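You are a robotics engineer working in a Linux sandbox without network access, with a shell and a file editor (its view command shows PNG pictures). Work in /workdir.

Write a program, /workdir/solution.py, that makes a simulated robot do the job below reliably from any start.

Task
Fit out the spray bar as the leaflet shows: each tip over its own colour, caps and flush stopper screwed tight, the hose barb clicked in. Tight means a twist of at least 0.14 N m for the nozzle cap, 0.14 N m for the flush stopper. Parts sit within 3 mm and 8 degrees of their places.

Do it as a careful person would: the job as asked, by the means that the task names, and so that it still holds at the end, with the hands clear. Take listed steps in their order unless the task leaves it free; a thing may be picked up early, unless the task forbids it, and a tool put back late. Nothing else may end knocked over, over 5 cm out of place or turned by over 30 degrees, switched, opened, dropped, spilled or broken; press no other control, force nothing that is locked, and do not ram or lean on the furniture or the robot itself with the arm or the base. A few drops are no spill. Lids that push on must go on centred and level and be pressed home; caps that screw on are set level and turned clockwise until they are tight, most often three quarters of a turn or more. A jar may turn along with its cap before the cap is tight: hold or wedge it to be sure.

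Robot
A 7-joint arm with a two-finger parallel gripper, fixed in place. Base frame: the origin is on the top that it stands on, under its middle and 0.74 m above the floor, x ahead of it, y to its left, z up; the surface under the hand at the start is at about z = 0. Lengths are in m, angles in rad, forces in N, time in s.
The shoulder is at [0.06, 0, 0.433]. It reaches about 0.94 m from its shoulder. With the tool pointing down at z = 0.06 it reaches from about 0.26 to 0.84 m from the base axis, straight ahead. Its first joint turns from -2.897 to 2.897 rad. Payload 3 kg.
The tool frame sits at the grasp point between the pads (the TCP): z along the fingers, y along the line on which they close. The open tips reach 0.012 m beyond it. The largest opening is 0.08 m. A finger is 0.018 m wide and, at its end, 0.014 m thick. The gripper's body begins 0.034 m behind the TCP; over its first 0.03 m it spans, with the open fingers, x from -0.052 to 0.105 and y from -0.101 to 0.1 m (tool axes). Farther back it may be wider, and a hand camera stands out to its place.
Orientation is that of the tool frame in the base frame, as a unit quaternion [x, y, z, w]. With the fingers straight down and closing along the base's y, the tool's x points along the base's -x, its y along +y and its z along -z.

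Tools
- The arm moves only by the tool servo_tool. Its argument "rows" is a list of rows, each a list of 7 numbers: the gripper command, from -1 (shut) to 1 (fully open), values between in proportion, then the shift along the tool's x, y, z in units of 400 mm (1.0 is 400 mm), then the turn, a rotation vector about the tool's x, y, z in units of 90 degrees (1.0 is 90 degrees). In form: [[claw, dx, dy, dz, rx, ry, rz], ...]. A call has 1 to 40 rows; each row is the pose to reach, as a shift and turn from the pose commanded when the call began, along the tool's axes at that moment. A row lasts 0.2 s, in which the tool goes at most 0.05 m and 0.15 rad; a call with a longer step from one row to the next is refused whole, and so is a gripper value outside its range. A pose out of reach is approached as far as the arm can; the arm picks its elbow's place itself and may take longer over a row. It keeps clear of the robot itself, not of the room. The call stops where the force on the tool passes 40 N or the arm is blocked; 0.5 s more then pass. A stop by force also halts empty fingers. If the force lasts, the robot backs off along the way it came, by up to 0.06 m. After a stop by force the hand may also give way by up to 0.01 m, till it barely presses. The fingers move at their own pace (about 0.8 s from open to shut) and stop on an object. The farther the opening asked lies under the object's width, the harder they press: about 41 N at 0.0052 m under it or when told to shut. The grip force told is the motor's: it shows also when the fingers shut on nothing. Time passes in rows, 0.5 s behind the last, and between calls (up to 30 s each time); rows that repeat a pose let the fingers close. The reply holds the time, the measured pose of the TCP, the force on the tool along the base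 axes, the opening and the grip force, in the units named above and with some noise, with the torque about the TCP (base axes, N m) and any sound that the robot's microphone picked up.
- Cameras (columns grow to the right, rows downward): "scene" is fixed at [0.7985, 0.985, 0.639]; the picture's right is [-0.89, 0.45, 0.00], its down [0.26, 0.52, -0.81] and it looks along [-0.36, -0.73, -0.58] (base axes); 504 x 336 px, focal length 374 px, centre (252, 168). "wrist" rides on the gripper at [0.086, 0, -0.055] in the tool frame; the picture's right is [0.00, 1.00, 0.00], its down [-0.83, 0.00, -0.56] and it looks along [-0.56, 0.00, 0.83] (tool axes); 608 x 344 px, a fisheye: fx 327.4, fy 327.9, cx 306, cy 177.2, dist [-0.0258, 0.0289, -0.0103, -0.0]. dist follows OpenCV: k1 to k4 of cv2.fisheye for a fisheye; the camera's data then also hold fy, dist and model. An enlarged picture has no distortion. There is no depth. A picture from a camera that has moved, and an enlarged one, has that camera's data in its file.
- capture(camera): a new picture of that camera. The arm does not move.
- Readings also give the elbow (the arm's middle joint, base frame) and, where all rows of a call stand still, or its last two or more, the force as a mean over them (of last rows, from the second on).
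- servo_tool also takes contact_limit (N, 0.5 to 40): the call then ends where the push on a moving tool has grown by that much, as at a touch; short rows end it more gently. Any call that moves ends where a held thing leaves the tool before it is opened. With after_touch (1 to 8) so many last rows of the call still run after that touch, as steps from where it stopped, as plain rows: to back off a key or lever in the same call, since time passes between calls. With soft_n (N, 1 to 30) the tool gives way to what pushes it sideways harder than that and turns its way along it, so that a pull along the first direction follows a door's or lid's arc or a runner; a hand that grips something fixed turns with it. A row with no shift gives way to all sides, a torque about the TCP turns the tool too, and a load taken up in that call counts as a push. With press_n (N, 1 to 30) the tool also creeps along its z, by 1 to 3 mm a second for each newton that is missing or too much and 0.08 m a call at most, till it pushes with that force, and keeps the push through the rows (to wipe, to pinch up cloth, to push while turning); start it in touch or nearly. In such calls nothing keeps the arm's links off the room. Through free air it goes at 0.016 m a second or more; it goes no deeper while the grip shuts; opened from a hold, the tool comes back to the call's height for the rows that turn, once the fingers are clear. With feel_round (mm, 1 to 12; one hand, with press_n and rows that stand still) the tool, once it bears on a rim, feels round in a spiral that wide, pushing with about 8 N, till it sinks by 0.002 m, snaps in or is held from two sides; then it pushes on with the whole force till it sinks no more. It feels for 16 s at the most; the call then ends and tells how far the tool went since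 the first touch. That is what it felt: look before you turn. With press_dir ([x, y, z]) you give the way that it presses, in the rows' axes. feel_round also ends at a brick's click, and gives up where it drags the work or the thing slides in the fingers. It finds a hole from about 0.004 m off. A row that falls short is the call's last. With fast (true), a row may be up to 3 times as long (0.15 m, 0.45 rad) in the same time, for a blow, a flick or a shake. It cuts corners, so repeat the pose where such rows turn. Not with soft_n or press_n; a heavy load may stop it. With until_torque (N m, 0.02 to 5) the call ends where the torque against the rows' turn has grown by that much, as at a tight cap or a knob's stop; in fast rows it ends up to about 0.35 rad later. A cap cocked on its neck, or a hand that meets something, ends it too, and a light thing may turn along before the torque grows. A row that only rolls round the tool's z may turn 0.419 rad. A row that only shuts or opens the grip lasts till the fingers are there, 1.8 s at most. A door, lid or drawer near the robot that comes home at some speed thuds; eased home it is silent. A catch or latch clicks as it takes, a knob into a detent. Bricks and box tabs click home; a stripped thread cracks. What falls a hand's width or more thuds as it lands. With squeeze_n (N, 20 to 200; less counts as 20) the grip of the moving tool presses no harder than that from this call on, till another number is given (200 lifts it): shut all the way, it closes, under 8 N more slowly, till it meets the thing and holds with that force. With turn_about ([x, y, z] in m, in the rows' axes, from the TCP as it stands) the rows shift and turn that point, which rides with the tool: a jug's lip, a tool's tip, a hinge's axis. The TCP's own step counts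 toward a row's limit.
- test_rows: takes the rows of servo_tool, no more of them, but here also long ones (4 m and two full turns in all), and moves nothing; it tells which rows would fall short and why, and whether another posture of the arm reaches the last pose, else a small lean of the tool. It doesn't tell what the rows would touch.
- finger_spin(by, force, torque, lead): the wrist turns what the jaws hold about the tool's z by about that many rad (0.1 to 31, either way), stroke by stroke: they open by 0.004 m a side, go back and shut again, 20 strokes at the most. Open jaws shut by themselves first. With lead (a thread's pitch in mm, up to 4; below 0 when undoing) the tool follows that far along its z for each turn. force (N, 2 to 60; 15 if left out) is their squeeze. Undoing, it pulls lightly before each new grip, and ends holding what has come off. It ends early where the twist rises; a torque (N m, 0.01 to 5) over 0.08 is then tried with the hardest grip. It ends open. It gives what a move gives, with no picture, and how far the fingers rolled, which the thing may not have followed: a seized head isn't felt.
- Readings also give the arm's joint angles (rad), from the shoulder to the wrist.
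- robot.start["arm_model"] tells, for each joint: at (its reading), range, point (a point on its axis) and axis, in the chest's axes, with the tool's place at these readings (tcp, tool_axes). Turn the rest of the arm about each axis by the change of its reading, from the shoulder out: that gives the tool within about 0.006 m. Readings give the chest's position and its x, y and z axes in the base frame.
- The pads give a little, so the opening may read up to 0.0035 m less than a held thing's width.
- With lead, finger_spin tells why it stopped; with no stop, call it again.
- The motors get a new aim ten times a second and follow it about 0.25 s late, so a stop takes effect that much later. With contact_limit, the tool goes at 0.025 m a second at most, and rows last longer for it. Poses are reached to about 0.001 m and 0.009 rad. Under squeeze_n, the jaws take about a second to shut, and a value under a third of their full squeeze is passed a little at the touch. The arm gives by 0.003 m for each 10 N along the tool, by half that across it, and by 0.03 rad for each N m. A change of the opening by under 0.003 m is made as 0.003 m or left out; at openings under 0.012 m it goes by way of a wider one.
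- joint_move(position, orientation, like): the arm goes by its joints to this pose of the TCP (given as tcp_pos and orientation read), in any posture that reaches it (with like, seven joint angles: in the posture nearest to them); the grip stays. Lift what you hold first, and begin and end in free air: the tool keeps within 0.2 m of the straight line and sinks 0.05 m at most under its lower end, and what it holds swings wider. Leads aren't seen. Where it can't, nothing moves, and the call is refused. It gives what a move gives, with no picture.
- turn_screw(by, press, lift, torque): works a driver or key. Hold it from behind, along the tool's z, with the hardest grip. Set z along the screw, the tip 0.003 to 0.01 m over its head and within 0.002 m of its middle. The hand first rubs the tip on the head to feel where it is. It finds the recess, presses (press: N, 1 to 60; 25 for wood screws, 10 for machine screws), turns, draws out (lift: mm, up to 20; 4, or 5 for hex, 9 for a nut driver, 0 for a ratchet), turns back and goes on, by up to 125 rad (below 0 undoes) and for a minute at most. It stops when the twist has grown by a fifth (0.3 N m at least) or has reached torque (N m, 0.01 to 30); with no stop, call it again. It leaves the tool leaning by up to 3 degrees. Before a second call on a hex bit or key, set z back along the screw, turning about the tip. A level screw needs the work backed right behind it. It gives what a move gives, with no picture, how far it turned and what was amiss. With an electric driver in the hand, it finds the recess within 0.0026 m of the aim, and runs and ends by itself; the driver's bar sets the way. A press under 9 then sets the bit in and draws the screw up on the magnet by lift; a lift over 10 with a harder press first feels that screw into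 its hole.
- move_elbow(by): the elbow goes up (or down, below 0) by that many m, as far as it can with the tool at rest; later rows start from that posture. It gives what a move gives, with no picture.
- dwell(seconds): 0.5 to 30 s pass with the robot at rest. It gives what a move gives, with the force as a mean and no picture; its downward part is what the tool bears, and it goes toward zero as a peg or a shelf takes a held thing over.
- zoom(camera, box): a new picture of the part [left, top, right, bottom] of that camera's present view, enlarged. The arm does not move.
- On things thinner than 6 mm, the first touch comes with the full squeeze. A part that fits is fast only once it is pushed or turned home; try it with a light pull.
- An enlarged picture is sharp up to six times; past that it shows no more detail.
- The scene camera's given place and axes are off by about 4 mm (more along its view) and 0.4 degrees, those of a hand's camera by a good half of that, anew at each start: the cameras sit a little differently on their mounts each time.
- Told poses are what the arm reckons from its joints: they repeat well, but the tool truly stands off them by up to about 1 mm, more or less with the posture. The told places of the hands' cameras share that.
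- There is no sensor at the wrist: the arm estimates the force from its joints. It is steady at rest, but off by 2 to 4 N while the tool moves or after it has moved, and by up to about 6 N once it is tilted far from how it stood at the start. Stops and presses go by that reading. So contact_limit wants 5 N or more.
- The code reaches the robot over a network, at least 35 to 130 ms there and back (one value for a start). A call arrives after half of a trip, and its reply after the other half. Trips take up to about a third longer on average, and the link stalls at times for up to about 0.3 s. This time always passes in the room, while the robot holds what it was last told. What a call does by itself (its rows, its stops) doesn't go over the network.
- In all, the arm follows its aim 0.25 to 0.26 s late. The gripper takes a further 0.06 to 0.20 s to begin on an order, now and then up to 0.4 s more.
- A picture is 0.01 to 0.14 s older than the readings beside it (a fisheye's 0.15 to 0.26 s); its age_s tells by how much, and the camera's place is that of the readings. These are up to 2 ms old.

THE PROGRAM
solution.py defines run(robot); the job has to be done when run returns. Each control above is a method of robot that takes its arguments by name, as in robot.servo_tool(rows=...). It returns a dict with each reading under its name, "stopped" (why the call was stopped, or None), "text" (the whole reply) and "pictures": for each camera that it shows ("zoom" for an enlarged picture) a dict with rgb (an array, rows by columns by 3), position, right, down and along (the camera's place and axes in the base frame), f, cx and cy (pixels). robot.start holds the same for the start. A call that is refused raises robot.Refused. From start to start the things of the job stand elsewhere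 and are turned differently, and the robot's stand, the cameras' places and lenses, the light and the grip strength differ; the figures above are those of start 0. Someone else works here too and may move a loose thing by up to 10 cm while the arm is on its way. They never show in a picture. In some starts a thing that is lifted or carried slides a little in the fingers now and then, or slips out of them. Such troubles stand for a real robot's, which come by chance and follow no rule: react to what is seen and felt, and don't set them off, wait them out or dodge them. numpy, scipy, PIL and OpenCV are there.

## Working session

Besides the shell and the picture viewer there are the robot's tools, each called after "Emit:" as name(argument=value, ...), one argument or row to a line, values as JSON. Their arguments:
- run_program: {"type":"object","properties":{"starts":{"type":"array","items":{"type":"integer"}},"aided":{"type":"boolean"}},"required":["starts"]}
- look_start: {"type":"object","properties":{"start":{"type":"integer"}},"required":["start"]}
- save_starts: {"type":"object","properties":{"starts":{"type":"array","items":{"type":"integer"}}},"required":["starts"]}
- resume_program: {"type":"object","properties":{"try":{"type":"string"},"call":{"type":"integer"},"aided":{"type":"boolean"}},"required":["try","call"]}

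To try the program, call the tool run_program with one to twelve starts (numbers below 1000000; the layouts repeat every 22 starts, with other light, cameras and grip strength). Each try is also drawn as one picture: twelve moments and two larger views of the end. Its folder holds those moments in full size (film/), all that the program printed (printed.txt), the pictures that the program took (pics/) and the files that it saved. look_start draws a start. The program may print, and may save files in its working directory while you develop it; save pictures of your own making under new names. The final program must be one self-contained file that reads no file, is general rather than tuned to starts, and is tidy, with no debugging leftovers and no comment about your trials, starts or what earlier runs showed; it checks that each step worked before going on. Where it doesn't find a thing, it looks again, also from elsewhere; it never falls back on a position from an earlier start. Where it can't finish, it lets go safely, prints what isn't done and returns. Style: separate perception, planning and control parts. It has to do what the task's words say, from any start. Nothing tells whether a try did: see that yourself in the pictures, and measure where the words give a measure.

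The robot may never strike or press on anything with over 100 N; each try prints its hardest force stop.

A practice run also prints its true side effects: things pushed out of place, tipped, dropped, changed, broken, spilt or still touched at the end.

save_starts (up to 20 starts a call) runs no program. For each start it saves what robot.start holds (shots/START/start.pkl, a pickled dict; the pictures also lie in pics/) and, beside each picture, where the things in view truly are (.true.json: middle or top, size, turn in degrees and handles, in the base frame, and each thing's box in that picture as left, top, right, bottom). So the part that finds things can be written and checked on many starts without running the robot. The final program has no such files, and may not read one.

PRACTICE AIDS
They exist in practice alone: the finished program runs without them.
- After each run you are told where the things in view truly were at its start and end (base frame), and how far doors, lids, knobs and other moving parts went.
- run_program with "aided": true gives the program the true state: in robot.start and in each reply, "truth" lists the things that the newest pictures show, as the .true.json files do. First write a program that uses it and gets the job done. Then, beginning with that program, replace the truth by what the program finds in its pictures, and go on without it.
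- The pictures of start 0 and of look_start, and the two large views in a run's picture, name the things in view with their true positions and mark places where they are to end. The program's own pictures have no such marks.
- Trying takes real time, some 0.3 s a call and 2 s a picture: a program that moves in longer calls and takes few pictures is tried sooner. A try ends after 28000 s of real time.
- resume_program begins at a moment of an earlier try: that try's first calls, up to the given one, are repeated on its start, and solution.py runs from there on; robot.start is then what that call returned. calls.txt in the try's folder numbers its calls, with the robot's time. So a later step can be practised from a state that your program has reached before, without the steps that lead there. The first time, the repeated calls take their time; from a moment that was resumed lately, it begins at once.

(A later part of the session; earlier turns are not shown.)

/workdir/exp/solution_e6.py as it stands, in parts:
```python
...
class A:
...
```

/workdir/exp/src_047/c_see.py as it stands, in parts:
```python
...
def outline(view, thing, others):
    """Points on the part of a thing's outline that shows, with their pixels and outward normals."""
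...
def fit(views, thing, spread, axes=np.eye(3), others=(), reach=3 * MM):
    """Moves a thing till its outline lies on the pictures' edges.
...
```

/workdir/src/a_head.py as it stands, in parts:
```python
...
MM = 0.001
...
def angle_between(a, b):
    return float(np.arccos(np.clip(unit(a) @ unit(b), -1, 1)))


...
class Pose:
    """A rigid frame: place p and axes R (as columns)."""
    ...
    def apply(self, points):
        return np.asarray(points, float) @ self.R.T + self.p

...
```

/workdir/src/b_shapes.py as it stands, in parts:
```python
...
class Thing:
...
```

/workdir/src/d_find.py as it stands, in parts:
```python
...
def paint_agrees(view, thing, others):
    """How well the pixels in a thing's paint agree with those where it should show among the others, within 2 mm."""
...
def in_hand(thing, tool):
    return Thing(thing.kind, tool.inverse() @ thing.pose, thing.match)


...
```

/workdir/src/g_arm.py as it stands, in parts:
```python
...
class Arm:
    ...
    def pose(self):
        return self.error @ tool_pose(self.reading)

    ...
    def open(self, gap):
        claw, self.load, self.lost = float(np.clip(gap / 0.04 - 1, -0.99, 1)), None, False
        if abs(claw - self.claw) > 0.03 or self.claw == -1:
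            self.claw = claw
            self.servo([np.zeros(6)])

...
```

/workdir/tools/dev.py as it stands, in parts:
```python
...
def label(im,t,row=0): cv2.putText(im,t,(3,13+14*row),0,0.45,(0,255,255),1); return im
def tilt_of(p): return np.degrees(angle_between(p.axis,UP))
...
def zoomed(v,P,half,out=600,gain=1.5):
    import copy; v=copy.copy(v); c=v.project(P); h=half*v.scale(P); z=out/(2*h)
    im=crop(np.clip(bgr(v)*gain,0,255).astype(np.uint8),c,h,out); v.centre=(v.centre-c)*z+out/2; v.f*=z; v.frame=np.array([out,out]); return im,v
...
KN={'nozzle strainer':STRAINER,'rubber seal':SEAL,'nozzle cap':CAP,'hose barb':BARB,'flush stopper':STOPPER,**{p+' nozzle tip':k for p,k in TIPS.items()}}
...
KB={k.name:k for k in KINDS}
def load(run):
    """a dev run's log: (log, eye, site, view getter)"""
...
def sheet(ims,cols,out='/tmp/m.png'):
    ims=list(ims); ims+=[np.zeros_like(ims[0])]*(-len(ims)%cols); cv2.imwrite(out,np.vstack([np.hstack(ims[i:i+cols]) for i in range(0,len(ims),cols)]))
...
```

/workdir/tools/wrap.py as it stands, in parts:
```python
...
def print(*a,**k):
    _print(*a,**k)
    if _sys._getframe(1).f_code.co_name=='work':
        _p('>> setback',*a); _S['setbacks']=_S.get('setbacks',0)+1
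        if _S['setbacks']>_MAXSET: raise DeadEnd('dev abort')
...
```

```bash
cd /workdir && export PYTHONPATH=$PYTHONPATH:. && n=$(grep -n "DROP lift strainer" runs/050_start252/trace.txt | head -1 | cut -d: -f1); tail -n +$n runs/050_start252/trace.txt | grep -E "^>>|view [0-9]+( |$)|feel_along|contact_limit|examine|in hand" | grep -v take_in | head -42 | cut -c1-200; echo; n=$(grep -n "DROP lift strainer" runs/050_start253/trace.txt | head -1 | cut -d: -f1); tail -n +$n runs/050_start253/trace.txt | grep -E "^>>|view [0-9]+( |$)|examine" | grep -v take_in | head -8 | cut -c1-200
```

```text
>> DROP lift strainer [476. 312.  99.] bar frame [57. 99. 99.]
>> setback strainer, third nozzle: DROP
>> scan [0.4758 0.3123 0.0985]
     #170 view 50
>> do strainer first nozzle
>> check_seat <strainer [442.1 137.9  70.3] fl53.8 tilt0 yaw45 m1.00>
     #172 view 51 TRUE nozzle strainer [0.442, 0.138, 0.071] tilt0 yaw-60.0 z[0.054, 0.087]
>> do strainer middle nozzle
>> check_seat <strainer [505.8 201.6  70.3] fl53.8 tilt0 yaw-14 m1.00>
     #174 view 52 TRUE nozzle strainer [0.506, 0.201, 0.071] tilt0 yaw-112.0 z[0.054, 0.087]
>> do strainer third nozzle
     #176 view 53
     #179 view 54
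     #183 view 55
   examine <strainer [478.3 352.4   7.2] fl-0.4 tilt82 yaw31 m0.79> -> <strainer [478.7 352.4   7.4] fl-0.2 tilt82 yaw30 m0.73> (24.1s)
>> pick <strainer [478.7 352.4   7.4] fl-0.2 tilt82 yaw30 m0.73> chain
     #188 view 56 TRUE nozzle strainer [0.479, 0.352, 0.008] tilt82 yaw-64.0 z[-0.006, 0.022]
     #189 servo 21 {'contact_limit': 7} t382 [494.9 361.6  16.5] F [1.0, 1.1, -0.1] Mz -0.09 gap 19.7 q7 -2.588   (3.9s)
   feel_along [[494.6 361.3  76.6] [494.6 361.3  16.6]] -> 0.0000 (3.9s)
     #192 view 57
   in hand <strainer [478.2 351.8  67.7] fl60.1 tilt82 yaw30 m1.00> moved [0. 0. 0.] [-0.  0.  0.] (0.6s)
>> put [569.4 265.2  53.8] third nozzle
     #197 view 58
   in hand <strainer [573.2 261.9 113.3] fl96.6 tilt24 yaw45 m1.00> moved [-2.5  0.1  4.8] [-0.1 23.8  0.8] (0.3s)
     #198 servo 29 {'contact_limit': 9} t400 [569.5 266.4 112.9] F [3.4, 2.7, -1.5] Mz -0.48 gap 6.5 q7 -0.414  ['stopped in row 21: the force on the tool changed by as much as was asked; the commande
   feel_along [[568.6 266.4 139.8] [568.6 266.4  94.3]] 0.0255 -> 0.0185 (7.4s)
     #200 view 59
   in hand <strainer [568.5 265.3 115. ] fl98.4 tilt0 yaw45 m1.00> moved [-0.2 -0.  -0. ] [0.1 0.  0.7] (0.0s)
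     #201 servo 25 {'contact_limit': 9} t406 [568.2 268.2 112.3] F [4.1, 2.2, -2.3] Mz -0.43 gap 6.5 q7 -0.436  ['stopped in row 17: the force on the tool changed by as much as was asked; the commande
   feel_along [[568.  267.3 140. ] [568.  267.3  94.5]] 0.0255 -> 0.0177 (4.4s)
     #203 view 60
   in hand <strainer [567.7 265.2 115.2] fl98.6 tilt1 yaw45 m1.00> moved [-0.1 -0.  -0. ] [ 0.1 -0.   0.5] (0.0s)
     #204 servo 25 {'contact_limit': 9} t412 [569.  265.5 111.8] F [3.5, 2.4, -2.8] Mz -0.53 gap 6.5 q7 -0.431  ['stopped in row 18: the force on the tool changed by as much as was asked; the commande
   feel_along [[569.8 265.8 140.1] [569.8 265.8  94.6]] 0.0255 -> 0.0171 (5.9s)
     #206 view 61
   in hand <strainer [570.  264.4 115.8] fl99.2 tilt1 yaw45 m1.00> moved [-0.1 -0.  -0.1] [ 0.1 -0.   0.4] (0.0s)
     #207 servo 26 {'contact_limit': 9} t418 [569.5 265.6 111.1] F [3.8, 1.6, -2.2] Mz -0.37 gap 6.5 q7 -0.447  ['stopped in row 19: the force on the tool changed by as much as was asked; the commande
   feel_along [[568.4 265.9 140.2] [568.4 265.9  94.7]] 0.0255 -> 0.0163 (5.8s)
>> check_seat <strainer [569.4 265.2  70.3] fl53.8 tilt0 yaw45 m1.00>
     #210 view 62
     #214 view 63 TRUE nozzle strainer [0.563, 0.269, 0.081] tilt90 yaw-123.0 z[0.069, 0.093] TRUE flush stopper [0.51, 0.294, 0.008] tilt114 yaw-115.0 z[-0.006, 0.023]
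     #217 view 64 TRUE nozzle strainer [0.563, 0.269, 0.081] tilt90 yaw-123.0 z[0.069, 0.093]

>> DROP lift strainer [ 758. -176.   99.] bar frame [ 308. -112.   99.]
>> setback strainer, first nozzle: DROP
>> scan [ 0.758  -0.1764  0.0987]
     #82 view 25
>> do strainer first nozzle
     #85 view 26
     #88 view 27
     #92 view 28
```

```bash
cd /workdir && export PYTHONPATH=$PYTHONPATH:. && cat tools/show.py tools/held.py; python3 tools/show.py 4 050_start252 h 40 56 57 58 59 61 && cp /tmp/m.png /tmp/a.png;  python3 tools/show.py 4 050_start253 0.761,-0.135,0.015 45 25 26 27 28 && cp /tmp/m.png /tmp/b.png
```

```text
"""show.py RUN x,y,z|c half cols n n n : crops of logged views (c = picture's middle, f = full picture)"""
exec(open('tools/dev.py').read())
ims=[]
for spec in ' '.join(sys.argv[2:]).split('/'):
    run,at,half,*ns=spec.split(); G,eye,site,V=load(run); size=1520//int(sys.argv[1])
    for n in map(int,ns):
        v=V(n)
        if at=='f': im=cv2.resize(np.clip(bgr(v)*1.3,0,255).astype(np.uint8),(size,size),interpolation=cv2.INTER_AREA); import copy; w=copy.copy(v); z=size/v.frame[0]; w.f=v.f*z; w.centre=v.centre*z; w.frame=np.array([size,size])
        else: im,w=zoomed(v,v.loads[-1].middle if at=='h' else np.array(at.split(','),float)*MM,float(half)*MM,size)
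        if at=='h': draw_thing(im,w,v.loads[0],(0,0,255)); draw_thing(im,w,v.loads[1])
        ims.append(label(im,'%s %d'%(run[-3:],n)))
sheet(ims,int(sys.argv[1]))
"""held.py RUNGLOB... : in-hand seal fits against the truth; keeps them in /tmp/held.pkl"""
exec(open('tools/dev.py').read())
out=[]
for r in sorted(x for p in sys.argv[1:] for x in glob.glob('runs/'+p)):
    try: G,eye,site,V=load(r)
    except Exception: continue
    for n,l in enumerate(G['views']):
        if not l.get('load') or l['load'][0][0]!='seal' or not l['truth']: continue
        v=V(n); T=[t for t in l['truth'] if t['name']=='rubber seal' and np.linalg.norm(np.array(t['centre'])-v.tool.p)<0.022]
        if not T or v.gap<0.002: continue
        c=v.tool.local(np.array(T[0]['centre'])); e=v.tool.local(v.loads[1].middle)-c
        out.append((r,n,v.gap,c,min(T[0]['tilt'],180-T[0]['tilt']),e,tilt_of(v.loads[1].pose),v.loads[1].match))
pickle.dump(out,open('/tmp/held.pkl','wb')); print(len(out))
for r,n,g,c,t,e,tt,m in out:
    if g<0.0157 and (np.abs(e).max()>0.0016 or abs(t-tt)>8): print(r[5:],n,'gap %.1f'%(g*1000),np.round(c*1000,1),'tilt',t,round(tt),'err',np.round(e*1000,1),'m%.2f'%m)
print(np.histogram([x[2]*1000 for x in out],np.arange(10,19)))Traceback (most recent call last):
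  File "/workdir/tools/show.py", line 9, in <module>
    else: im,w=zoomed(v,v.loads[-1].middle if at=='h' else np.array(at.split(','),float)*MM,float(half)*MM,size)
                        ~~~~~~~^^^^
IndexError: list index out of range
```

```bash
cd /workdir && export PYTHONPATH=$PYTHONPATH:. && python3 tools/show.py 4 050_start252 h 40 57 58 59 61 / 050_start252 565,267,80 40 62 63 64 / 050_start252 479,352,8 30 55 / 050_start253 761,-135,15 45 25 26 27 28 && echo ok
```

```text
ok
```

View /tmp/m.png

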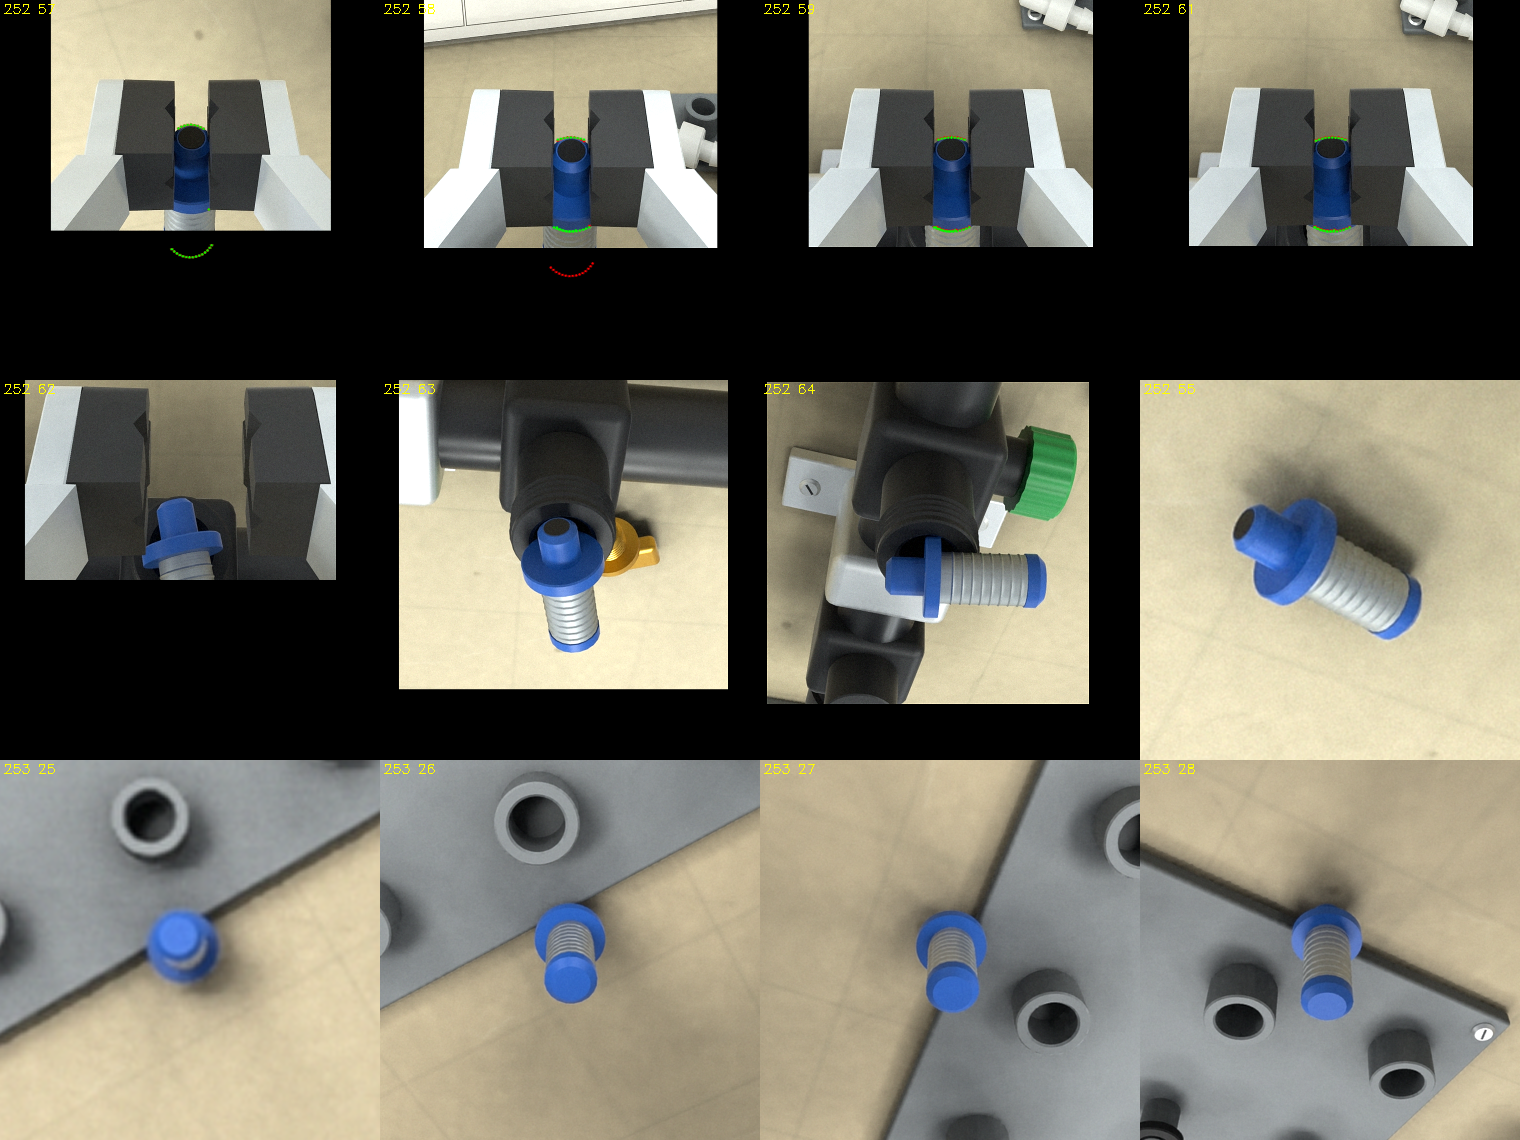

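```bash
cd /workdir && export PYTHONPATH=$PYTHONPATH:. && cat src/b_shapes.py | sed -n 1,200p && cat > /tmp/x.py <<'EOF'
exec(open('tools/dev.py').read())
G,eye,site,V=load('050_start252'); ims=[]
for n in (57,58,59,60,61):
    v=V(n); im,w=zoomed(v,v.tool.apply([0,0,0.006]),0.02,500); ims.append(label(im,str(n)))
    l=in_hand(v.loads[1],v.tool); print(n,l.pose.p*1000,l.pose.axis,v.tool.R[2], in_hand(v.loads[0],v.tool).pose.axis)
sheet(ims,3)
EOF
python3 /tmp/x.py
```

```text
# ---------------------------------------------------------------------------- shapes

class Piece:
    """A convex lump of one colour; corners are given in mm."""

    def __init__(self, corners, paint):
        hull = ConvexHull(np.asarray(corners, float) * MM)
        self.points = hull.points[hull.vertices]
        self.planes = np.unique(np.round(hull.equations, 6), axis=0)
        self.paint = paint

    def entry(self, origin, rays):
        """How far along each ray the piece begins; infinite where the ray misses it."""
        slope = rays @ self.planes[:, :3].T
        far = -(origin @ self.planes[:, :3].T + self.planes[:, 3]) / np.where(slope == 0, 1e-12, slope)
        enter = np.where(slope < 0, far, 0).max(-1)
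        leave = np.where(slope >= 0, far, np.inf).min(-1)
        return np.where(enter < leave, enter, np.inf)


def skin(piece, step):
    """Points all over a piece's surface, about a step apart."""
    dots = [piece.points]
    for triangle in piece.points[ConvexHull(piece.points).simplices]:
        n = int(np.ceil(2 * np.linalg.norm(triangle - np.roll(triangle, 1, 0), axis=1).max() / step))
        dots.append(np.array([(i, j, n - i - j) for i in range(n + 1) for j in range(n + 1 - i)]) @ triangle / n)
    dots = np.vstack(dots)
    tree, wanted = cKDTree(dots), np.ones(len(dots), bool)
    for k, dot in enumerate(dots):
        if wanted[k]:
            near = np.array(tree.query_ball_point(dot, 0.8 * step))
            wanted[near[(near > k) & (near >= len(piece.points))]] = False
    return dots[wanted]


def ring(radius, height, count=40):
    angle = np.arange(count) * 2 * np.pi / count
    return np.stack([radius * np.cos(angle), radius * np.sin(angle), np.full(count, height)], 1)


def lathe(paint, *profile):
    return Piece(np.vstack([ring(radius, height) for radius, height in profile]), paint)


def corners(x, y, z):
    return np.array([[a, b, c] for a in x for b in y for c in z], float)


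def slab(paint, x, y, z, rounding):
    inner = corners(*[(low + rounding, high - rounding) for low, high in (x, y, z)])
    ball = rounding * unit([p for p in corners(*[(-1, 0, 1)] * 3) if p.any()])
    return Piece((inner[:, None] + ball).reshape(-1, 3), paint)


@dataclass(frozen=True)
class Hold:
    """Where the pads may take a part to fit it (mm, along its axis from its lower end)."""
    span: tuple              # the stretch that the pads touch
    width: float
    lowest: float            # the fingers stay above this place
    across: tuple = None     # the line on which the pads close and its leeway (degrees); None: any


@dataclass(frozen=True, eq=False)
class Kind:
    """A sort of part. Its frame lies in its lower end, with z along its axis."""
    name: str
    paint: str
    pieces: tuple
    rests: tuple             # tilt and spin (degrees) in which it lies still
    holds: tuple
    heights: tuple           # of its lower end over the table (mm): where the port begins to guide it, set on, home
    winged: bool = False

    @cached_property
    def points(self):
        return np.vstack([piece.points for piece in self.pieces])

    @cached_property
    def skin(self):
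        return np.vstack([skin(piece, 1.5 * MM) for piece in self.pieces])

    @cached_property
    def centre(self):
        return UP * self.points[:, 2].max() / 2

    @cached_property
    def size(self):
        return float(np.linalg.norm(self.points - self.centre, axis=1).max())

    @property
    def slants(self):
        """Tilts and spins in which it may lean on something; a plain ring is the same either way up."""
        tilts = (28, 55) if len(self.pieces) == 1 else (28, 55, 128, 152)
        return tuple(itertools.product(tilts, (0, 45, 90, 135) if self.winged else (0,)))

    def rest_axes(self, rest):
        tilt, spin = np.radians(rest)
        return turn([tilt, 0, 0]) @ turn(spin * UP)

    def resting(self, place, R):
        """The pose with these axes whose middle is over the place and whose lowest point is level with it."""
        middle = R @ self.centre
        return Pose(np.asarray(place) - [middle[0], middle[1], (self.points @ R[2]).min()], R)


def tip_kind(paint):
    return Kind(f"{paint} tip", paint,
                (lathe(paint, (8.5, 0), (8.5, 2.2)), lathe(paint, (6.2, 2.2), (6.2, 13.8), (5.1, 15)),
                 lathe(None, (3.2, 14.9), (3.2, 15.1))),
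                ((0, 0), (101, 0), (180, 0)), (Hold((7, 13.8), 12.4, lowest=5.5),), (85, 82, 82))


STRAINER = Kind("strainer", "blue",
                (lathe("blue", (3.9, 0), (5.6, 1.7), (5.6, 3.2)), lathe(None, (5.75, 3.2), (5.75, 22.2)),
                 lathe("blue", (8.45, 22.2), (8.45, 25.1)), lathe("blue", (4, 25.1), (4, 32), (3.2, 33)),
                 lathe(None, (2.8, 32.9), (2.8, 33.1))),
                ((0, 0), (82, 0)), (Hold((26, 32), 8, lowest=26.4), Hold((22.2, 25.1), 17, lowest=20)), (70, 54, 54))
SEAL = Kind("seal", "black",
            (lathe("black", (8.5, 0), (8.5, 2.9)),),
            ((0, 0), (90, 0)), (Hold((0, 2.9), 17, lowest=-1.9),), (85.8, 79, 79))
# The seal as the pads may squash it, which close along its y.
OVALS = tuple(replace(SEAL, pieces=(Piece(SEAL.points / MM * [1 + (1 - share) / 4, share, 1], "black"),))
              for share in (0.95, 1.0, 0.9, 0.85))
TIPS = {paint: tip_kind(paint) for paint in ("yellow", "purple", "green", "orange")}
CAP = Kind("cap", "red",
           (lathe("red", (14.9, 0), (14.9, 19.2), (14.1, 20)), slab("red", (-21.8, 21.8), (-2.5, 2.5), (3, 19), 1.2)),
           ((0, 0), (180, 0), (90, 37), (90, 0), (90, -37)),
           (Hold((7, 19), 30, lowest=6, across=(90, 40)), Hold((7, 18), 43.6, lowest=6, across=(0, 16))),
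           (74.5, 72, 68), winged=True)
BARB = Kind("hose barb", "white",
            (lathe("white", (4, 0), (5, 1), (5, 14)), lathe("white", (8.5, 13.8), (9, 14.3), (9, 23.2), (8.1, 24)),
             lathe("white", (4.3, 24), (4.3, 29)),
             *(lathe("white", (5.4, z), (4.25, z + 17 / 3)) for z in 29 + 17 / 3 * np.arange(3))),
            ((90, 0), (0, 0)), (Hold((14.5, 23), 18, lowest=9), Hold((29, 41), 10.5, lowest=25)), (58.5, 49, 48))
STOPPER = Kind("flush stopper", "brass",
               (lathe("brass", (5, 0), (5.85, 0.9), (5.85, 9)), lathe("brass", (10, 9), (10, 13)),
                slab("brass", (-15, 15), (-3, 3), (13, 28), 2)),
               ((114, 0), (0, 0)), (Hold((15, 26), 30, lowest=8, across=(0, 0)),), (61, 59, 53), winged=True)
KINDS = (STRAINER, SEAL, *TIPS.values(), CAP, BARB, STOPPER)

# How the upright hand takes a part to drive it home (mm): the TCP's height over its lower end, and the opening.
UPRIGHT_HOLDS = {CAP: (18, 56), STOPPER: (27, 44), BARB: (38, 26)}
PITCH = 2 * MM


@dataclass(eq=False)
class Thing:
    kind: Kind
    pose: Pose
    match: float = 1.0       # how well the pictures bore it out, from 0 to 1

    @property
    def middle(self):
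        return self.pose.apply(self.kind.centre)

    @property
    def floor(self):
        return float(self.pose.apply(self.kind.points)[:, 2].min())

    @property
    def standing(self):
        return self.pose.axis[2] > 0.9

    @property
    def perched(self):
        """Whether it sits on a peg or a port, with free air round its lower end."""
        return self.floor > 0.009

    @property
    def solids(self):
        return [(piece, self.pose) for piece in self.kind.pieces]


@dataclass(frozen=True)
class Port:
    """An opening on top of the bar (mm): its place along the bar, its rim's height, its bore."""
    name: str
    along: float
    top: float
    bore: float


NOZZLES = (Port("first nozzle", -90, 76, 6), Port("middle nozzle", 0, 76, 6), Port("third nozzle", 90, 76, 6))
FLUSH, INLET = Port("FLUSH", -168, 62, 6.1), Port("IN", 168, 62, 5)
PORTS = (FLUSH, *NOZZLES, INLET)
CHAMFER = 0.6
KNOB = np.array([0, 31.5, 32.5]) * MM


def rod(axis, middle, radius, ends):
    """A round lump that lies along one of the frame's axes."""
    points = np.vstack([ring(radius * 1.02, end, 12) @ turn(np.pi / 12 * UP) for end in ends])
    return Piece(np.roll(points, axis + 1, axis=1) + middle, None)


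def block(x, y, z):
    return Piece(corners(x, y, z), None)
57 [-36.6106  -0.1202   3.4688] [ 0.9972 -0.      0.0754] [ 0.2111  0.0022 -0.9775] [ 0.9972 -0.      0.0754]
58 [-38.194   -0.2766  15.0024] [ 0.9425  0.013  -0.3339] [0.9968 0.0012 0.0794] [ 0.9972 -0.      0.0754]
59 [-38.3858  -0.4911  14.9938] [ 0.9423  0.0241 -0.3339] [ 0.9415  0.0174 -0.3366] [ 0.9425  0.013  -0.3339]
60 [-38.5175  -0.642   14.9878] [ 0.9421  0.0324 -0.3338] [ 0.9434  0.0224 -0.3309] [ 0.9423  0.0241 -0.3339]
61 [-38.6366  -0.7699  14.9214] [ 0.9421  0.0386 -0.3332] [ 0.9414  0.0277 -0.3361] [ 0.9421  0.0324 -0.3338]
```

View /tmp/m.png

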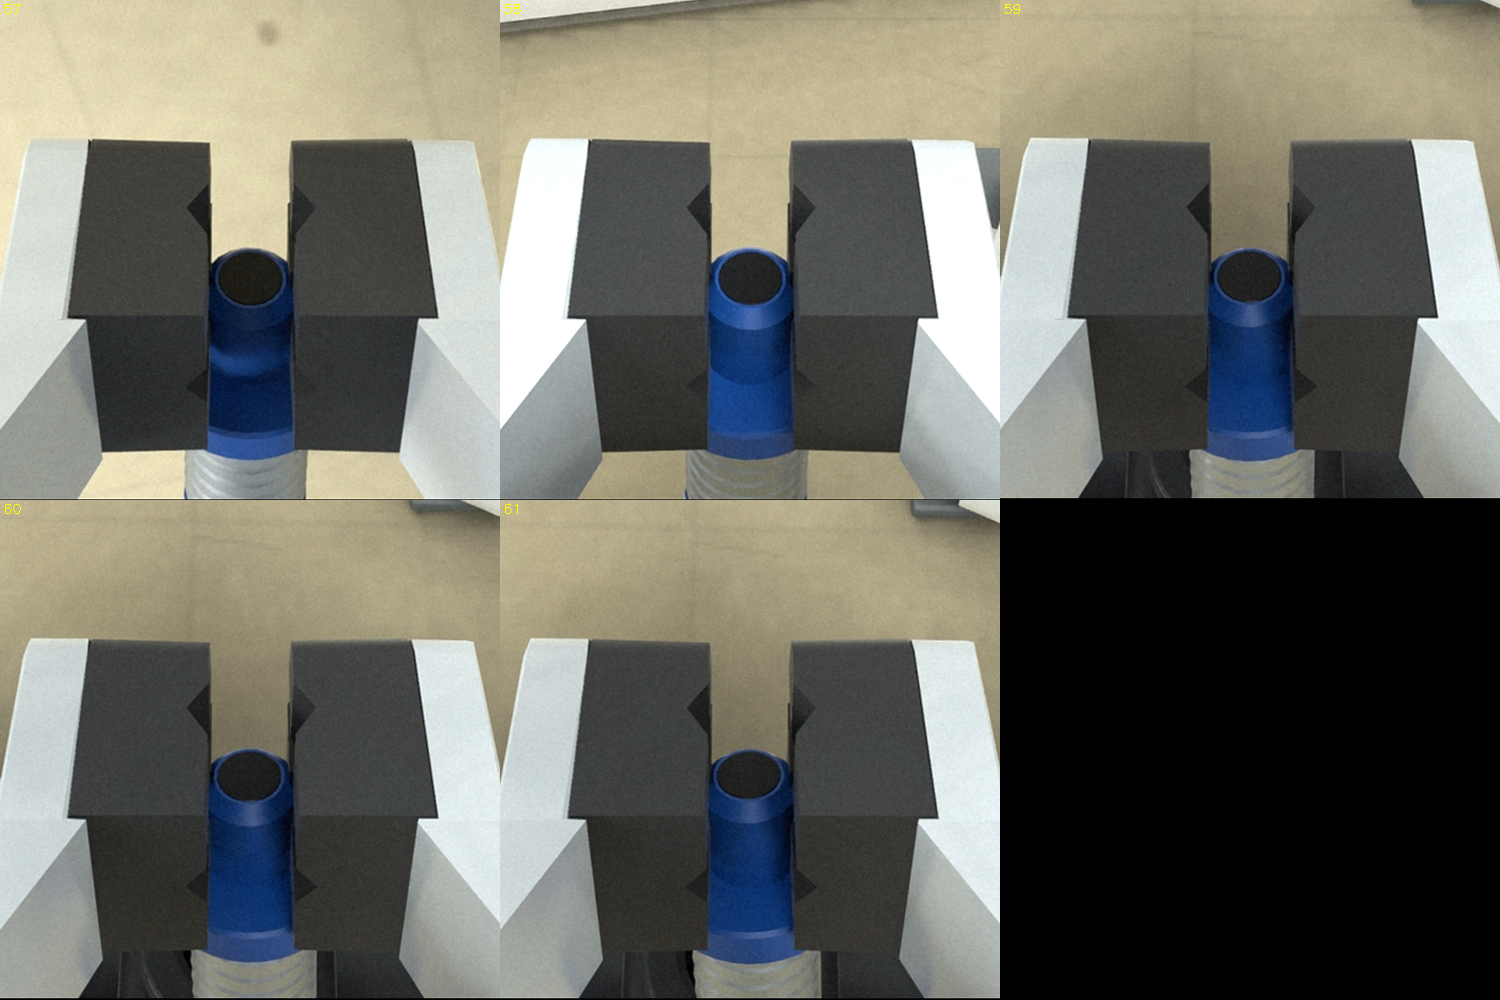

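```bash
cd /workdir && export PYTHONPATH=$PYTHONPATH:. && sed -n 150,274p src/c_see.py && cat > /tmp/x.py <<'EOF'
exec(open('tools/dev.py').read())
G,eye,site,V=load('050_start252')
for n in (57,58):
    v=V(n); l=v.loads[0]; tight = (0.4 * MM, 0.3 * MM, 0.3 * MM, 0.02, 0.008, 0.03)
    f=fit([v],l,tight,v.tool.R,reach=2.5*MM); print(n,f.match,len(outline(v,f,())[0]),v.loads[1].match,len(outline(v,v.loads[1],())[0]),paint_agrees(v,f,()),paint_agrees(v,v.loads[1],()))
EOF
python3 /tmp/x.py
```

```text
    """Points on the part of a thing's outline that shows, with their pixels and outward normals."""
    step, origin = 0.7 * MM * view.scale(thing.middle), view.camera.p
    found = []
    for piece in (p for p in thing.kind.pieces if p.paint):
        points = thing.pose.apply(piece.points)
        pixels = view.project(points)
        order = cv2.convexHull(pixels.astype(np.float32), returnPoints=False)[:, 0]
        order = np.append(order, order[0])
        sides = np.diff(pixels[order], axis=0)
        run = np.append(0, np.cumsum(np.linalg.norm(sides, axis=1)))
        at = np.arange(step / 2, run[-1], max(step, 1.5))
        along = unit(sides[np.searchsorted(run, at) - 1])
        points = np.stack([np.interp(at, run, c) for c in points[order].T], 1)
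        found.append((points, np.stack([along[:, 1], -along[:, 0]], 1), np.full(len(at), id(piece))))
    points, normals, owner = (np.concatenate(column) for column in zip(*found))
    pixels, depth = view.project(points), np.linalg.norm(points - origin, axis=1)
    outside, inside = view.rays(pixels + 0.4 * step * normals), view.rays(pixels - 0.4 * step * normals)
    shown = view.holds(pixels, 6)
    for piece, pose in thing.solids + list(others):
        entry = piece.entry(pose.local(origin), outside @ pose.R)
        limit = np.inf if piece.paint == thing.kind.paint else depth
        shown &= (entry >= limit) | (owner == id(piece))
    for piece, pose in view.fingers:
        for rays in (outside, inside):
            shown &= np.isinf(piece.entry(pose.local(origin), rays @ pose.R))
    return points[shown], pixels[shown], normals[shown]


def find_edges(view, paint, pixels, normals, reach):
    """How far outward of each pixel the paint ends, within reach, and how clear that edge is."""
    width = 3
    steps = np.arange(-int(reach) - 2 * width, int(reach) + 2 * width + 1)
    lines = pixels[:, None] + steps[:, None] * normals[:, None]
    tone = sample(view.tone, lines)
    profile = -tone[..., 2] / 0.6 if paint in ("black", "bore") else sample(view.evidence(paint), lines)
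    drop = ndimage.correlate1d(profile, np.r_[np.ones(width), 0, -np.ones(width)] / width, axis=1)
    drop = np.where(view.holds(lines, width + 1), drop, 0)[:, 2 * width:-2 * width]
    near = np.exp(-0.5 * (steps[2 * width:-2 * width] / max(reach, 1)) ** 2)
    rows, best = np.arange(len(pixels)), np.argmax(drop * near, axis=1)
    colour = sample(view.rgb.astype(np.float32), lines)
    change = np.linalg.norm(ndimage.gaussian_filter1d(colour, 0.8, axis=1, order=1), axis=2)
    window = best[:, None] + 2 * width + np.arange(-width, width + 1)
    peak = window[rows, np.argmax(change[rows[:, None], window] * np.hanning(2 * width + 7)[3:-3], axis=1)]
    a, b, c = (change[rows, peak + k] for k in (-1, 0, 1))
    shift = np.clip(0.5 * (a - c) / np.minimum(a - 2 * b + c, -1e-6), -0.5, 0.5)
    return steps[peak] + shift, soft((drop[rows, best] - 0.3) / 0.15)


def edge_terms(view, thing, others, span):
    """For each outline point: how it follows the thing's motion, how far off its edge is, and how clear."""
    points, pixels, normals = outline(view, thing, others)
    if len(points) < 12:
        return np.zeros((1, 7)), np.zeros(1), np.zeros(1), np.ones(1)
    scale = view.scale(thing.middle)
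    offsets, clear = find_edges(view, thing.kind.paint, pixels, normals, max(span * scale, 2))
    local = view.camera.local(points)
    slope = np.column_stack([normals, -np.sum(normals * local[:, :2], 1) / local[:, 2]]) @ view.camera.R.T
    J = np.column_stack([slope, np.cross(points - thing.middle, slope), np.ones(len(points))])
    return J, offsets * local[:, 2] / view.f, clear, np.full(len(points), 1 / scale)


def fit(views, thing, spread, axes=np.eye(3), others=(), reach=3 * MM):
    """Moves a thing till its outline lies on the pictures' edges.

    spread tells how far its middle (m) and its turn (rad) may be off, along and about the axes.
    """
    kind, pose, match = thing.kind, thing.pose, 0.0
    stiffness = np.diag(np.append(1 / np.square(spread), (0.06 * MM) ** -2))
    stiffness[:3, :3], stiffness[3:6, 3:6] = (axes @ s @ axes.T for s in (stiffness[:3, :3], stiffness[3:6, 3:6]))
    for span in np.geomspace(reach, 0.4 * MM, 7):
        now = Thing(kind, pose)
        terms = [edge_terms(view, now, others, span) for view in views]
        J, offsets, clear, pixel = (np.concatenate(column) for column in zip(*terms))
        drift = np.concatenate([now.middle - thing.middle, rotvec_of(pose.R @ thing.pose.R.T), [0]])
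        move, tolerance = np.zeros(7), np.maximum(max(span / 3, 0.25 * MM), 0.8 * pixel)
        for _ in range(5):
            weight = clear / (1 + ((offsets - J @ move) / tolerance) ** 2) ** 2 / tolerance ** 2
            move = np.linalg.solve(J.T @ (J * weight[:, None]) + stiffness,
                                   J.T @ (weight * offsets) - stiffness @ drift)
        pose = pose.turned(move[3:6], now.middle).shifted(move[:3])
        match = float(np.mean(clear * (np.abs(offsets - J @ move) < np.maximum(0.4 * MM, 1.2 * pixel))))
    return Thing(kind, pose, match)


def search(view, kind, poses, reach, hidden=None):
    """The one of the poses that, slid level by up to reach, covers the kind's paint best."""
    middle = poses[0].apply(kind.centre)
    zoom = min(1.0, 1.6 / MM / view.scale(middle))
    half, slide = (int(np.ceil(zoom * view.scale(middle) * 1.2 * d)) for d in (kind.size + 3 * MM, reach))
    corner = zoom * view.project(middle) - half
    warp = np.column_stack([zoom * np.eye(2), slide - corner])
    evidence = view.evidence(kind.paint)
    if kind is SEAL:
        evidence = np.maximum(evidence, small_holes(evidence > 0.5, (6 * MM * view.scale(middle)) ** 2 * np.pi))
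    seen = ~view.cover(view.fingers) if hidden is None else ~(hidden | view.cover(view.fingers))
    vote = cv2.warpAffine(cv2.GaussianBlur((2 * evidence - 1) * seen, (0, 0), 0.4 / zoom),
                          warp, (2 * (half + slide) + 1,) * 2)
    best = (-np.inf,)
    for pose in poses:
        mask = np.zeros((2 * half + 1,) * 2, np.uint8)
        for piece in sorted(kind.pieces, key=lambda p: -np.linalg.norm(pose.apply(p.points.mean(0)) - view.camera.p)):
            pixels = zoom * view.project(pose.apply(piece.points)) - corner
            cv2.fillConvexPoly(mask, cv2.convexHull(np.round(16 * pixels).astype(np.int32)),
                               int(bool(piece.paint)), shift=4)
        _, score, _, at = cv2.minMaxLoc(cv2.matchTemplate(vote, mask.astype(np.float32), cv2.TM_CCORR))
        best = max(best, (score, pose, mask, at), key=lambda b: b[0])
    _, pose, mask, (u, v) = best
    patch = vote[v:v + 2 * half + 1, u:u + 2 * half + 1]
    near = cv2.dilate(mask, np.ones((2 * int(3 * MM * zoom * view.scale(middle)) + 1,) * 2, np.uint8)) > 0
    both, inside = np.sum((patch > 0) & (mask > 0)), mask > 0
    either = (both + np.sum((patch < 0) & inside) + np.sum((patch > 0) & near & ~inside)
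              + 0.3 * np.sum((patch == 0) & inside))
    old = pose.apply(kind.centre)
    new = view.on_level(view.project(old) + (np.array([u, v]) - slide) / zoom, old[2])
    return Thing(kind, pose.shifted(new - old), both / max(either, 1))


def small_holes(mask, area):
    _, labels, stats, _ = cv2.connectedComponentsWithStats((~mask).astype(np.uint8), connectivity=4)
    return ((stats[:, cv2.CC_STAT_AREA] < area)[labels] & ~mask).astype(np.float32)


def resting_poses(kind, rest, place):
    sweep = 360 if rest[0] % 180 else 180 if kind.winged else 1
    return [kind.resting(place, turn(yaw * UP) @ kind.rest_axes(rest)) for yaw in np.radians(np.arange(0, sweep, 12))]
57 0.0 10 1.0 10 0.8687023 0.8687023
58 0.0 10 1.0 28 0.8479705 0.59938836
```

```bash
cd /workdir && export PYTHONPATH=$PYTHONPATH:. OPENBLAS_NUM_THREADS=1 && cat > /tmp/x.py <<'EOF'
exec(open('tools/dev.py').read())
for r in sorted(glob.glob('runs/03[3-9]*')+glob.glob('runs/04[0-69]*')+glob.glob('runs/05*')):
    try: G,eye,site,V=load(r)
    except Exception: continue
    for n,l in enumerate(G['views']):
        if not l.get('load') or l['load'][0][0]=='seal': continue
        a,b=(Thing(KB[k],Pose(p,R),m) for k,p,R,m in l['load'])
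        d=np.linalg.norm(a.middle-b.middle)*1000; ang=np.degrees(angle_between(a.pose.axis,b.pose.axis))
        if d<2 and ang<6: continue
        v=V(n); A,B=v.loads
        T=[t for t in (l['truth'] or []) if t['name'] in KN and KN[t['name']] is A.kind and np.linalg.norm(np.array(t['centre'])-v.tool.p)<0.04]
        e=[np.round(np.linalg.norm(np.array(T[0]['centre'])-x.middle)*1000,1) for x in (A,B)] if T else ''
        print(r[5:],n,A.kind.name,'d%.1f a%.0f m%.2f'%(d,ang,B.match),'pts',len(outline(v,A,())[0]),len(outline(v,B,())[0]),'area %.2f %.2f'%(paint_agrees(v,A,()),paint_agrees(v,B,())),e)
EOF
python3 /tmp/x.py
```

```text
039_start173 43 strainer d6.8 a29 m0.76 pts 18 29 area 0.85 0.59 [np.float64(1.2), np.float64(7.6)]
039_start173 98 strainer d2.5 a5 m0.76 pts 53 52 area 0.76 0.81 [np.float64(0.8), np.float64(1.8)]
039_start173 113 strainer d2.2 a6 m0.67 pts 54 60 area 0.71 0.78 [np.float64(1.3), np.float64(1.1)]
039_start173 120 strainer d0.8 a9 m0.84 pts 64 63 area 0.78 0.84 [np.float64(1.6), np.float64(1.1)]
039_start173 182 strainer d3.0 a8 m0.78 pts 53 54 area 0.77 0.81 [np.float64(0.8), np.float64(2.6)]
039_start173 200 strainer d2.5 a3 m0.76 pts 52 59 area 0.73 0.79 [np.float64(1.7), np.float64(0.8)]
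039_start173 241 strainer d1.6 a6 m0.55 pts 56 60 area 0.56 0.65 [np.float64(1.8), np.float64(0.5)]
041_start181 104 hose barb d3.7 a8 m0.87 pts 81 67 area 0.40 0.42 [np.float64(0.6), np.float64(4.2)]
041_start181 105 hose barb d4.8 a8 m0.98 pts 67 82 area 0.42 0.43 [np.float64(4.0), np.float64(1.1)]
041_start183 101 purple tip d3.9 a4 m0.82 pts 69 73 area 0.69 0.76 [np.float64(0.9), np.float64(4.7)]
041_start183 105 purple tip d1.3 a12 m0.85 pts 35 37 area 0.64 0.64 [np.float64(1.1), np.float64(2.4)]
042_start188 120 purple tip d1.4 a8 m0.76 pts 34 34 area 0.61 0.65 [np.float64(1.8), np.float64(3.0)]
042_start190 46 strainer d6.5 a24 m1.00 pts 10 29 area 0.83 0.61 [np.float64(0.5), np.float64(6.8)]
042_start193 163 hose barb d2.5 a3 m0.98 pts 64 74 area 0.37 0.41 [np.float64(2.5), np.float64(0.5)]
042_start195 177 cap d2.1 a2 m0.77 pts 111 114 area 0.76 0.80 [np.float64(0.6), np.float64(2.0)]
042_start195 191 hose barb d3.4 a5 m0.76 pts 65 59 area 0.37 0.35 [np.float64(0.7), np.float64(3.0)]
046_start210 85 purple tip d4.7 a4 m0.77 pts 72 75 area 0.81 0.88 [np.float64(0.8), np.float64(5.1)]
046_start210 89 purple tip d0.7 a6 m0.89 pts 35 35 area 0.68 0.71 [np.float64(1.0), np.float64(0.9)]
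046_start214 62 yellow tip d2.8 a10 m0.83 pts 61 64 area 0.57 0.60 [np.float64(0.5), np.float64(2.4)]
049_start244 235 flush stopper d2.6 a4 m0.81 pts 51 44 area 0.67 0.60 [np.float64(1.4), np.float64(3.4)]
049_start247 30 strainer d2.3 a3 m0.92 pts 47 48 area 0.64 0.69 [np.float64(2.1), np.float64(0.7)]
050_start249 218 hose barb d1.4 a10 m0.52 pts 61 74 area 0.25 0.24 [np.float64(1.7), np.float64(0.6)]
050_start250 147 cap d2.4 a3 m0.75 pts 109 116 area 0.86 0.90 [np.float64(0.8), np.float64(2.6)]
050_start252 58 strainer d5.4 a24 m1.00 pts 10 28 area 0.85 0.60 [np.float64(1.1), np.float64(6.5)]
050_start252 136 purple tip d4.8 a1 m0.88 pts 47 46 area 0.79 0.81 [np.float64(0.4), np.float64(5.2)]
```

```bash
cd /workdir && export PYTHONPATH=$PYTHONPATH:. OPENBLAS_NUM_THREADS=1 && cat > /tmp/x.py <<'EOF'
exec(open('tools/dev.py').read())
rows=[]
for r in sorted(glob.glob('runs/02[5-9]*')+glob.glob('runs/03*')+glob.glob('runs/04[0-69]*')+glob.glob('runs/05*')):
    try: G=pickle.load(open(r+'/log.pkl','rb'))
    except Exception: continue
    if not isinstance(G,dict): continue
    for n,l in enumerate(G['views']):
        if not l.get('load') or l['load'][0][0] not in KB or not l['truth'] or l['gap']<0.002: continue
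        tool=Pose(*l['tool']); A,B=(Thing(KB[k],tool@Pose(p,R),m) for k,p,R,m in l['load'])
        T=[t for t in l['truth'] if t['name'] in KN and KN[t['name']] is A.kind and np.linalg.norm(np.array(t['centre'])-tool.p)<0.04]
        if not T: continue
        c=np.array(T[0]['centre']); rows.append((r[5:],n,A.kind.name,(c-A.middle)@tool.R*1000,(c-B.middle)@tool.R*1000,T[0]['tilt'],tilt_of(A.pose),tilt_of(B.pose),B.match,tool.R[2]))
print(len(rows))
for x in rows:
    if x[2]!='seal' and (np.linalg.norm(x[3])>2.4 or abs(x[5]-x[6])>6): print(x[0],x[1],x[2],np.round(x[3],1),np.round(x[4],1),'tilt',x[5],round(x[6]),round(x[7]),'m%.2f'%x[8],np.round(x[9],1))
EOF
python3 /tmp/x.py
```

```text
2354
025_start120 73 purple tip [1.2 0.5 6. ] [0.6 0.3 0.1] tilt 5 0 2 m0.98 [ 0.2  0.  -1. ]
027_start124 102 hose barb [ 2.  -0.3 -0.1] [ 0.2 -0.3 -0.1] tilt 99 90 98 m0.92 [ 0.7  0.  -0.7]
027_start127 30 strainer [ 2.7 -0.   0.3] [ 2.2  0.2 -0.1] tilt 1 0 1 m1.00 [ 0.6  0.  -0.8]
027_start130 126 flush stopper [-2.6  0.5 -0.6] [-1.3  0.5  0.3] tilt 1 0 0 m0.92 [1.  0.  0.1]
027_start131 30 strainer [-4.3  0.7 -3.4] [-3.6  0.5  1.5] tilt 2 0 3 m1.00 [ 0.6  0.  -0.8]
027_start131 31 strainer [-2.8  1.   2.6] [-2.8  0.9  2.6] tilt 1 0 0 m1.00 [ 0.6 -0.  -0.8]
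039_start133 50 strainer [ 1.8 -0.1  2. ] [ 0.8 -0.5  1.5] tilt 2 0 4 m0.78 [-1.   0.  -0.2]
039_start173 44 strainer [ 4.5 -0.3 -6.2] [ 4.5 -0.2 -6.2] tilt 29 0 0 m1.00 [ 0.9  0.  -0.3]
039_start173 45 strainer [ 4.  -0.1 -6.6] [ 3.9 -0.  -6.6] tilt 31 0 0 m1.00 [ 0.9  0.  -0.3]
039_start173 98 strainer [-0.8 -0.3  0.3] [ 0.9 -0.3 -1.6] tilt 7 0 5 m0.76 [-0.9 -0.  -0.4]
039_start173 100 strainer [ 0.3 -0.1  0.4] [0.5 0.  0.3] tilt 10 0 1 m0.71 [-0.9 -0.  -0.5]
039_start173 101 strainer [ 0.2 -0.4 -0.5] [ 0.4 -0.4 -0.5] tilt 11 0 0 m0.72 [-0.9 -0.  -0.5]
039_start173 102 strainer [-0.4  0.3 -0.1] [-0.2  0.3 -0.1] tilt 13 0 0 m0.69 [-0.9 -0.  -0.5]
039_start173 120 strainer [-0.5 -0.4  1.4] [ 0.2 -0.3  1.1] tilt 9 0 9 m0.84 [-0.8 -0.  -0.5]
039_start173 182 strainer [-0.7  0.3 -0.1] [ 1.2  0.4 -2.3] tilt 8 0 8 m0.78 [-0.9 -0.  -0.4]
039_start173 186 strainer [ 0.2  0.1 -1.4] [ 0.4  0.1 -1.5] tilt 7 0 0 m0.73 [-0.8 -0.  -0.5]
039_start173 203 strainer [ 0.8 -0.  -1. ] [ 0.8  0.  -1.1] tilt 7 0 0 m0.78 [-0.9 -0.  -0.5]
039_start173 204 strainer [ 0.2  0.4 -0.8] [ 0.3  0.4 -0.9] tilt 8 0 0 m0.76 [-0.9 -0.  -0.5]
039_start173 205 strainer [-0.4  0.5 -0.3] [ 0.4  0.6 -1.2] tilt 11 0 5 m0.79 [-0.9 -0.  -0.5]
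041_start179 117 flush stopper [-1.4 -2.3  0.8] [-1.4 -2.3  0.7] tilt 1 0 0 m0.88 [ 1.  -0.  -0.1]
041_start180 37 strainer [ 2.6 -0.1 -0.2] [ 2.5 -0.1 -0.1] tilt 0 0 0 m0.86 [-0.2 -0.  -1. ]
041_start181 105 hose barb [ 0.6  0.7 -3.9] [-0.2  0.6  0.9] tilt 9 0 8 m0.98 [ 0.9  0.  -0.4]
041_start183 106 purple tip [ 1.6  0.3 -1. ] [ 1.7  0.4 -1.1] tilt 9 0 0 m0.75 [ 1.  -0.  -0.1]
042_start188 121 purple tip [-1.5  0.8  0.6] [-1.4  0.7  0.6] tilt 7 0 0 m0.96 [ 1.   0.  -0.1]
042_start188 170 hose barb [-1.2  0.5  2.7] [-2.   0.5  1.8] tilt 1 0 0 m0.96 [ 1.  -0.  -0.3]
042_start188 171 hose barb [-2.5  0.2  0.9] [-2.3  0.2  0.8] tilt 1 0 0 m0.98 [ 0.9  0.  -0.3]
042_start190 47 strainer [ 3.4 -0.6 -5.4] [ 3.5 -0.6 -5.4] tilt 25 0 0 m1.00 [ 0.9 -0.  -0.3]
042_start190 48 strainer [ 3.6 -0.7 -5.6] [ 3.7 -0.7 -5.6] tilt 25 0 0 m1.00 [ 0.9 -0.  -0.3]
042_start190 49 strainer [ 4.   0.3 -6.2] [ 4.1  0.2 -6.2] tilt 26 0 0 m1.00 [ 0.9 -0.  -0.3]
042_start190 50 strainer [ 4.1 -0.8 -6.4] [ 4.1 -0.8 -6.4] tilt 26 0 0 m1.00 [ 0.9 -0.  -0.3]
042_start190 51 strainer [ 4.2 -0.7 -5.7] [ 4.3 -0.7 -5.7] tilt 26 0 0 m1.00 [ 0.9 -0.  -0.3]
042_start190 52 strainer [ 3.9 -0.2 -5.9] [ 3.9 -0.3 -5.9] tilt 26 0 0 m1.00 [ 0.9 -0.  -0.3]
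042_start193 163 hose barb [0.9 0.4 2.3] [-0.3  0.3  0.1] tilt 3 0 3 m0.98 [ 1.   0.  -0.3]
042_start196 154 hose barb [ 2.1  0.2 -1.4] [ 2.5  0.2 -0.8] tilt 90 90 90 m0.90 [-0.3 -0.  -0.9]
042_start196 170 flush stopper [ 1.4  1.  -1.6] [ 1.4  1.  -1.5] tilt 114 114 114 m0.94 [-0.3  0.  -1. ]
046_start214 63 yellow tip [ 1.4  0.1 -3.1] [ 1.4  0.1 -3.2] tilt 10 0 0 m0.72 [-0.6  0.  -0.8]
049_start247 35 strainer [ 1.7  1.9 -0.3] [ 1.1  1.2 -0.7] tilt 83 82 82 m0.93 [ 0.1  0.  -1. ]
049_start247 331 hose barb [ 2.5  0.3 -0. ] [ 2.   0.3 -0.1] tilt 89 90 89 m0.99 [ 0. -0. -1.]
050_start252 59 strainer [ 2.1  0.6 -5.5] [ 2.3  0.6 -5.5] tilt 27 0 0 m1.00 [ 0.9  0.  -0.3]
050_start252 60 strainer [ 2.9  0.7 -5.9] [ 3.   0.7 -5.9] tilt 28 0 1 m1.00 [ 0.9  0.  -0.3]
050_start252 61 strainer [ 3.   0.3 -6.9] [ 3.1  0.4 -6.8] tilt 32 0 1 m1.00 [ 0.9  0.  -0.3]
050_start252 137 purple tip [ 3.9 -0.1 -3.3] [ 3.9 -0.2 -2.5] tilt 1 0 4 m0.76 [ 0.7 -0.  -0.7]
050_start252 155 cap [ 0.4 -0.1  2.5] [-0.3 -0.2  1.2] tilt 0 0 0 m0.95 [ 0.  0. -1.]
```

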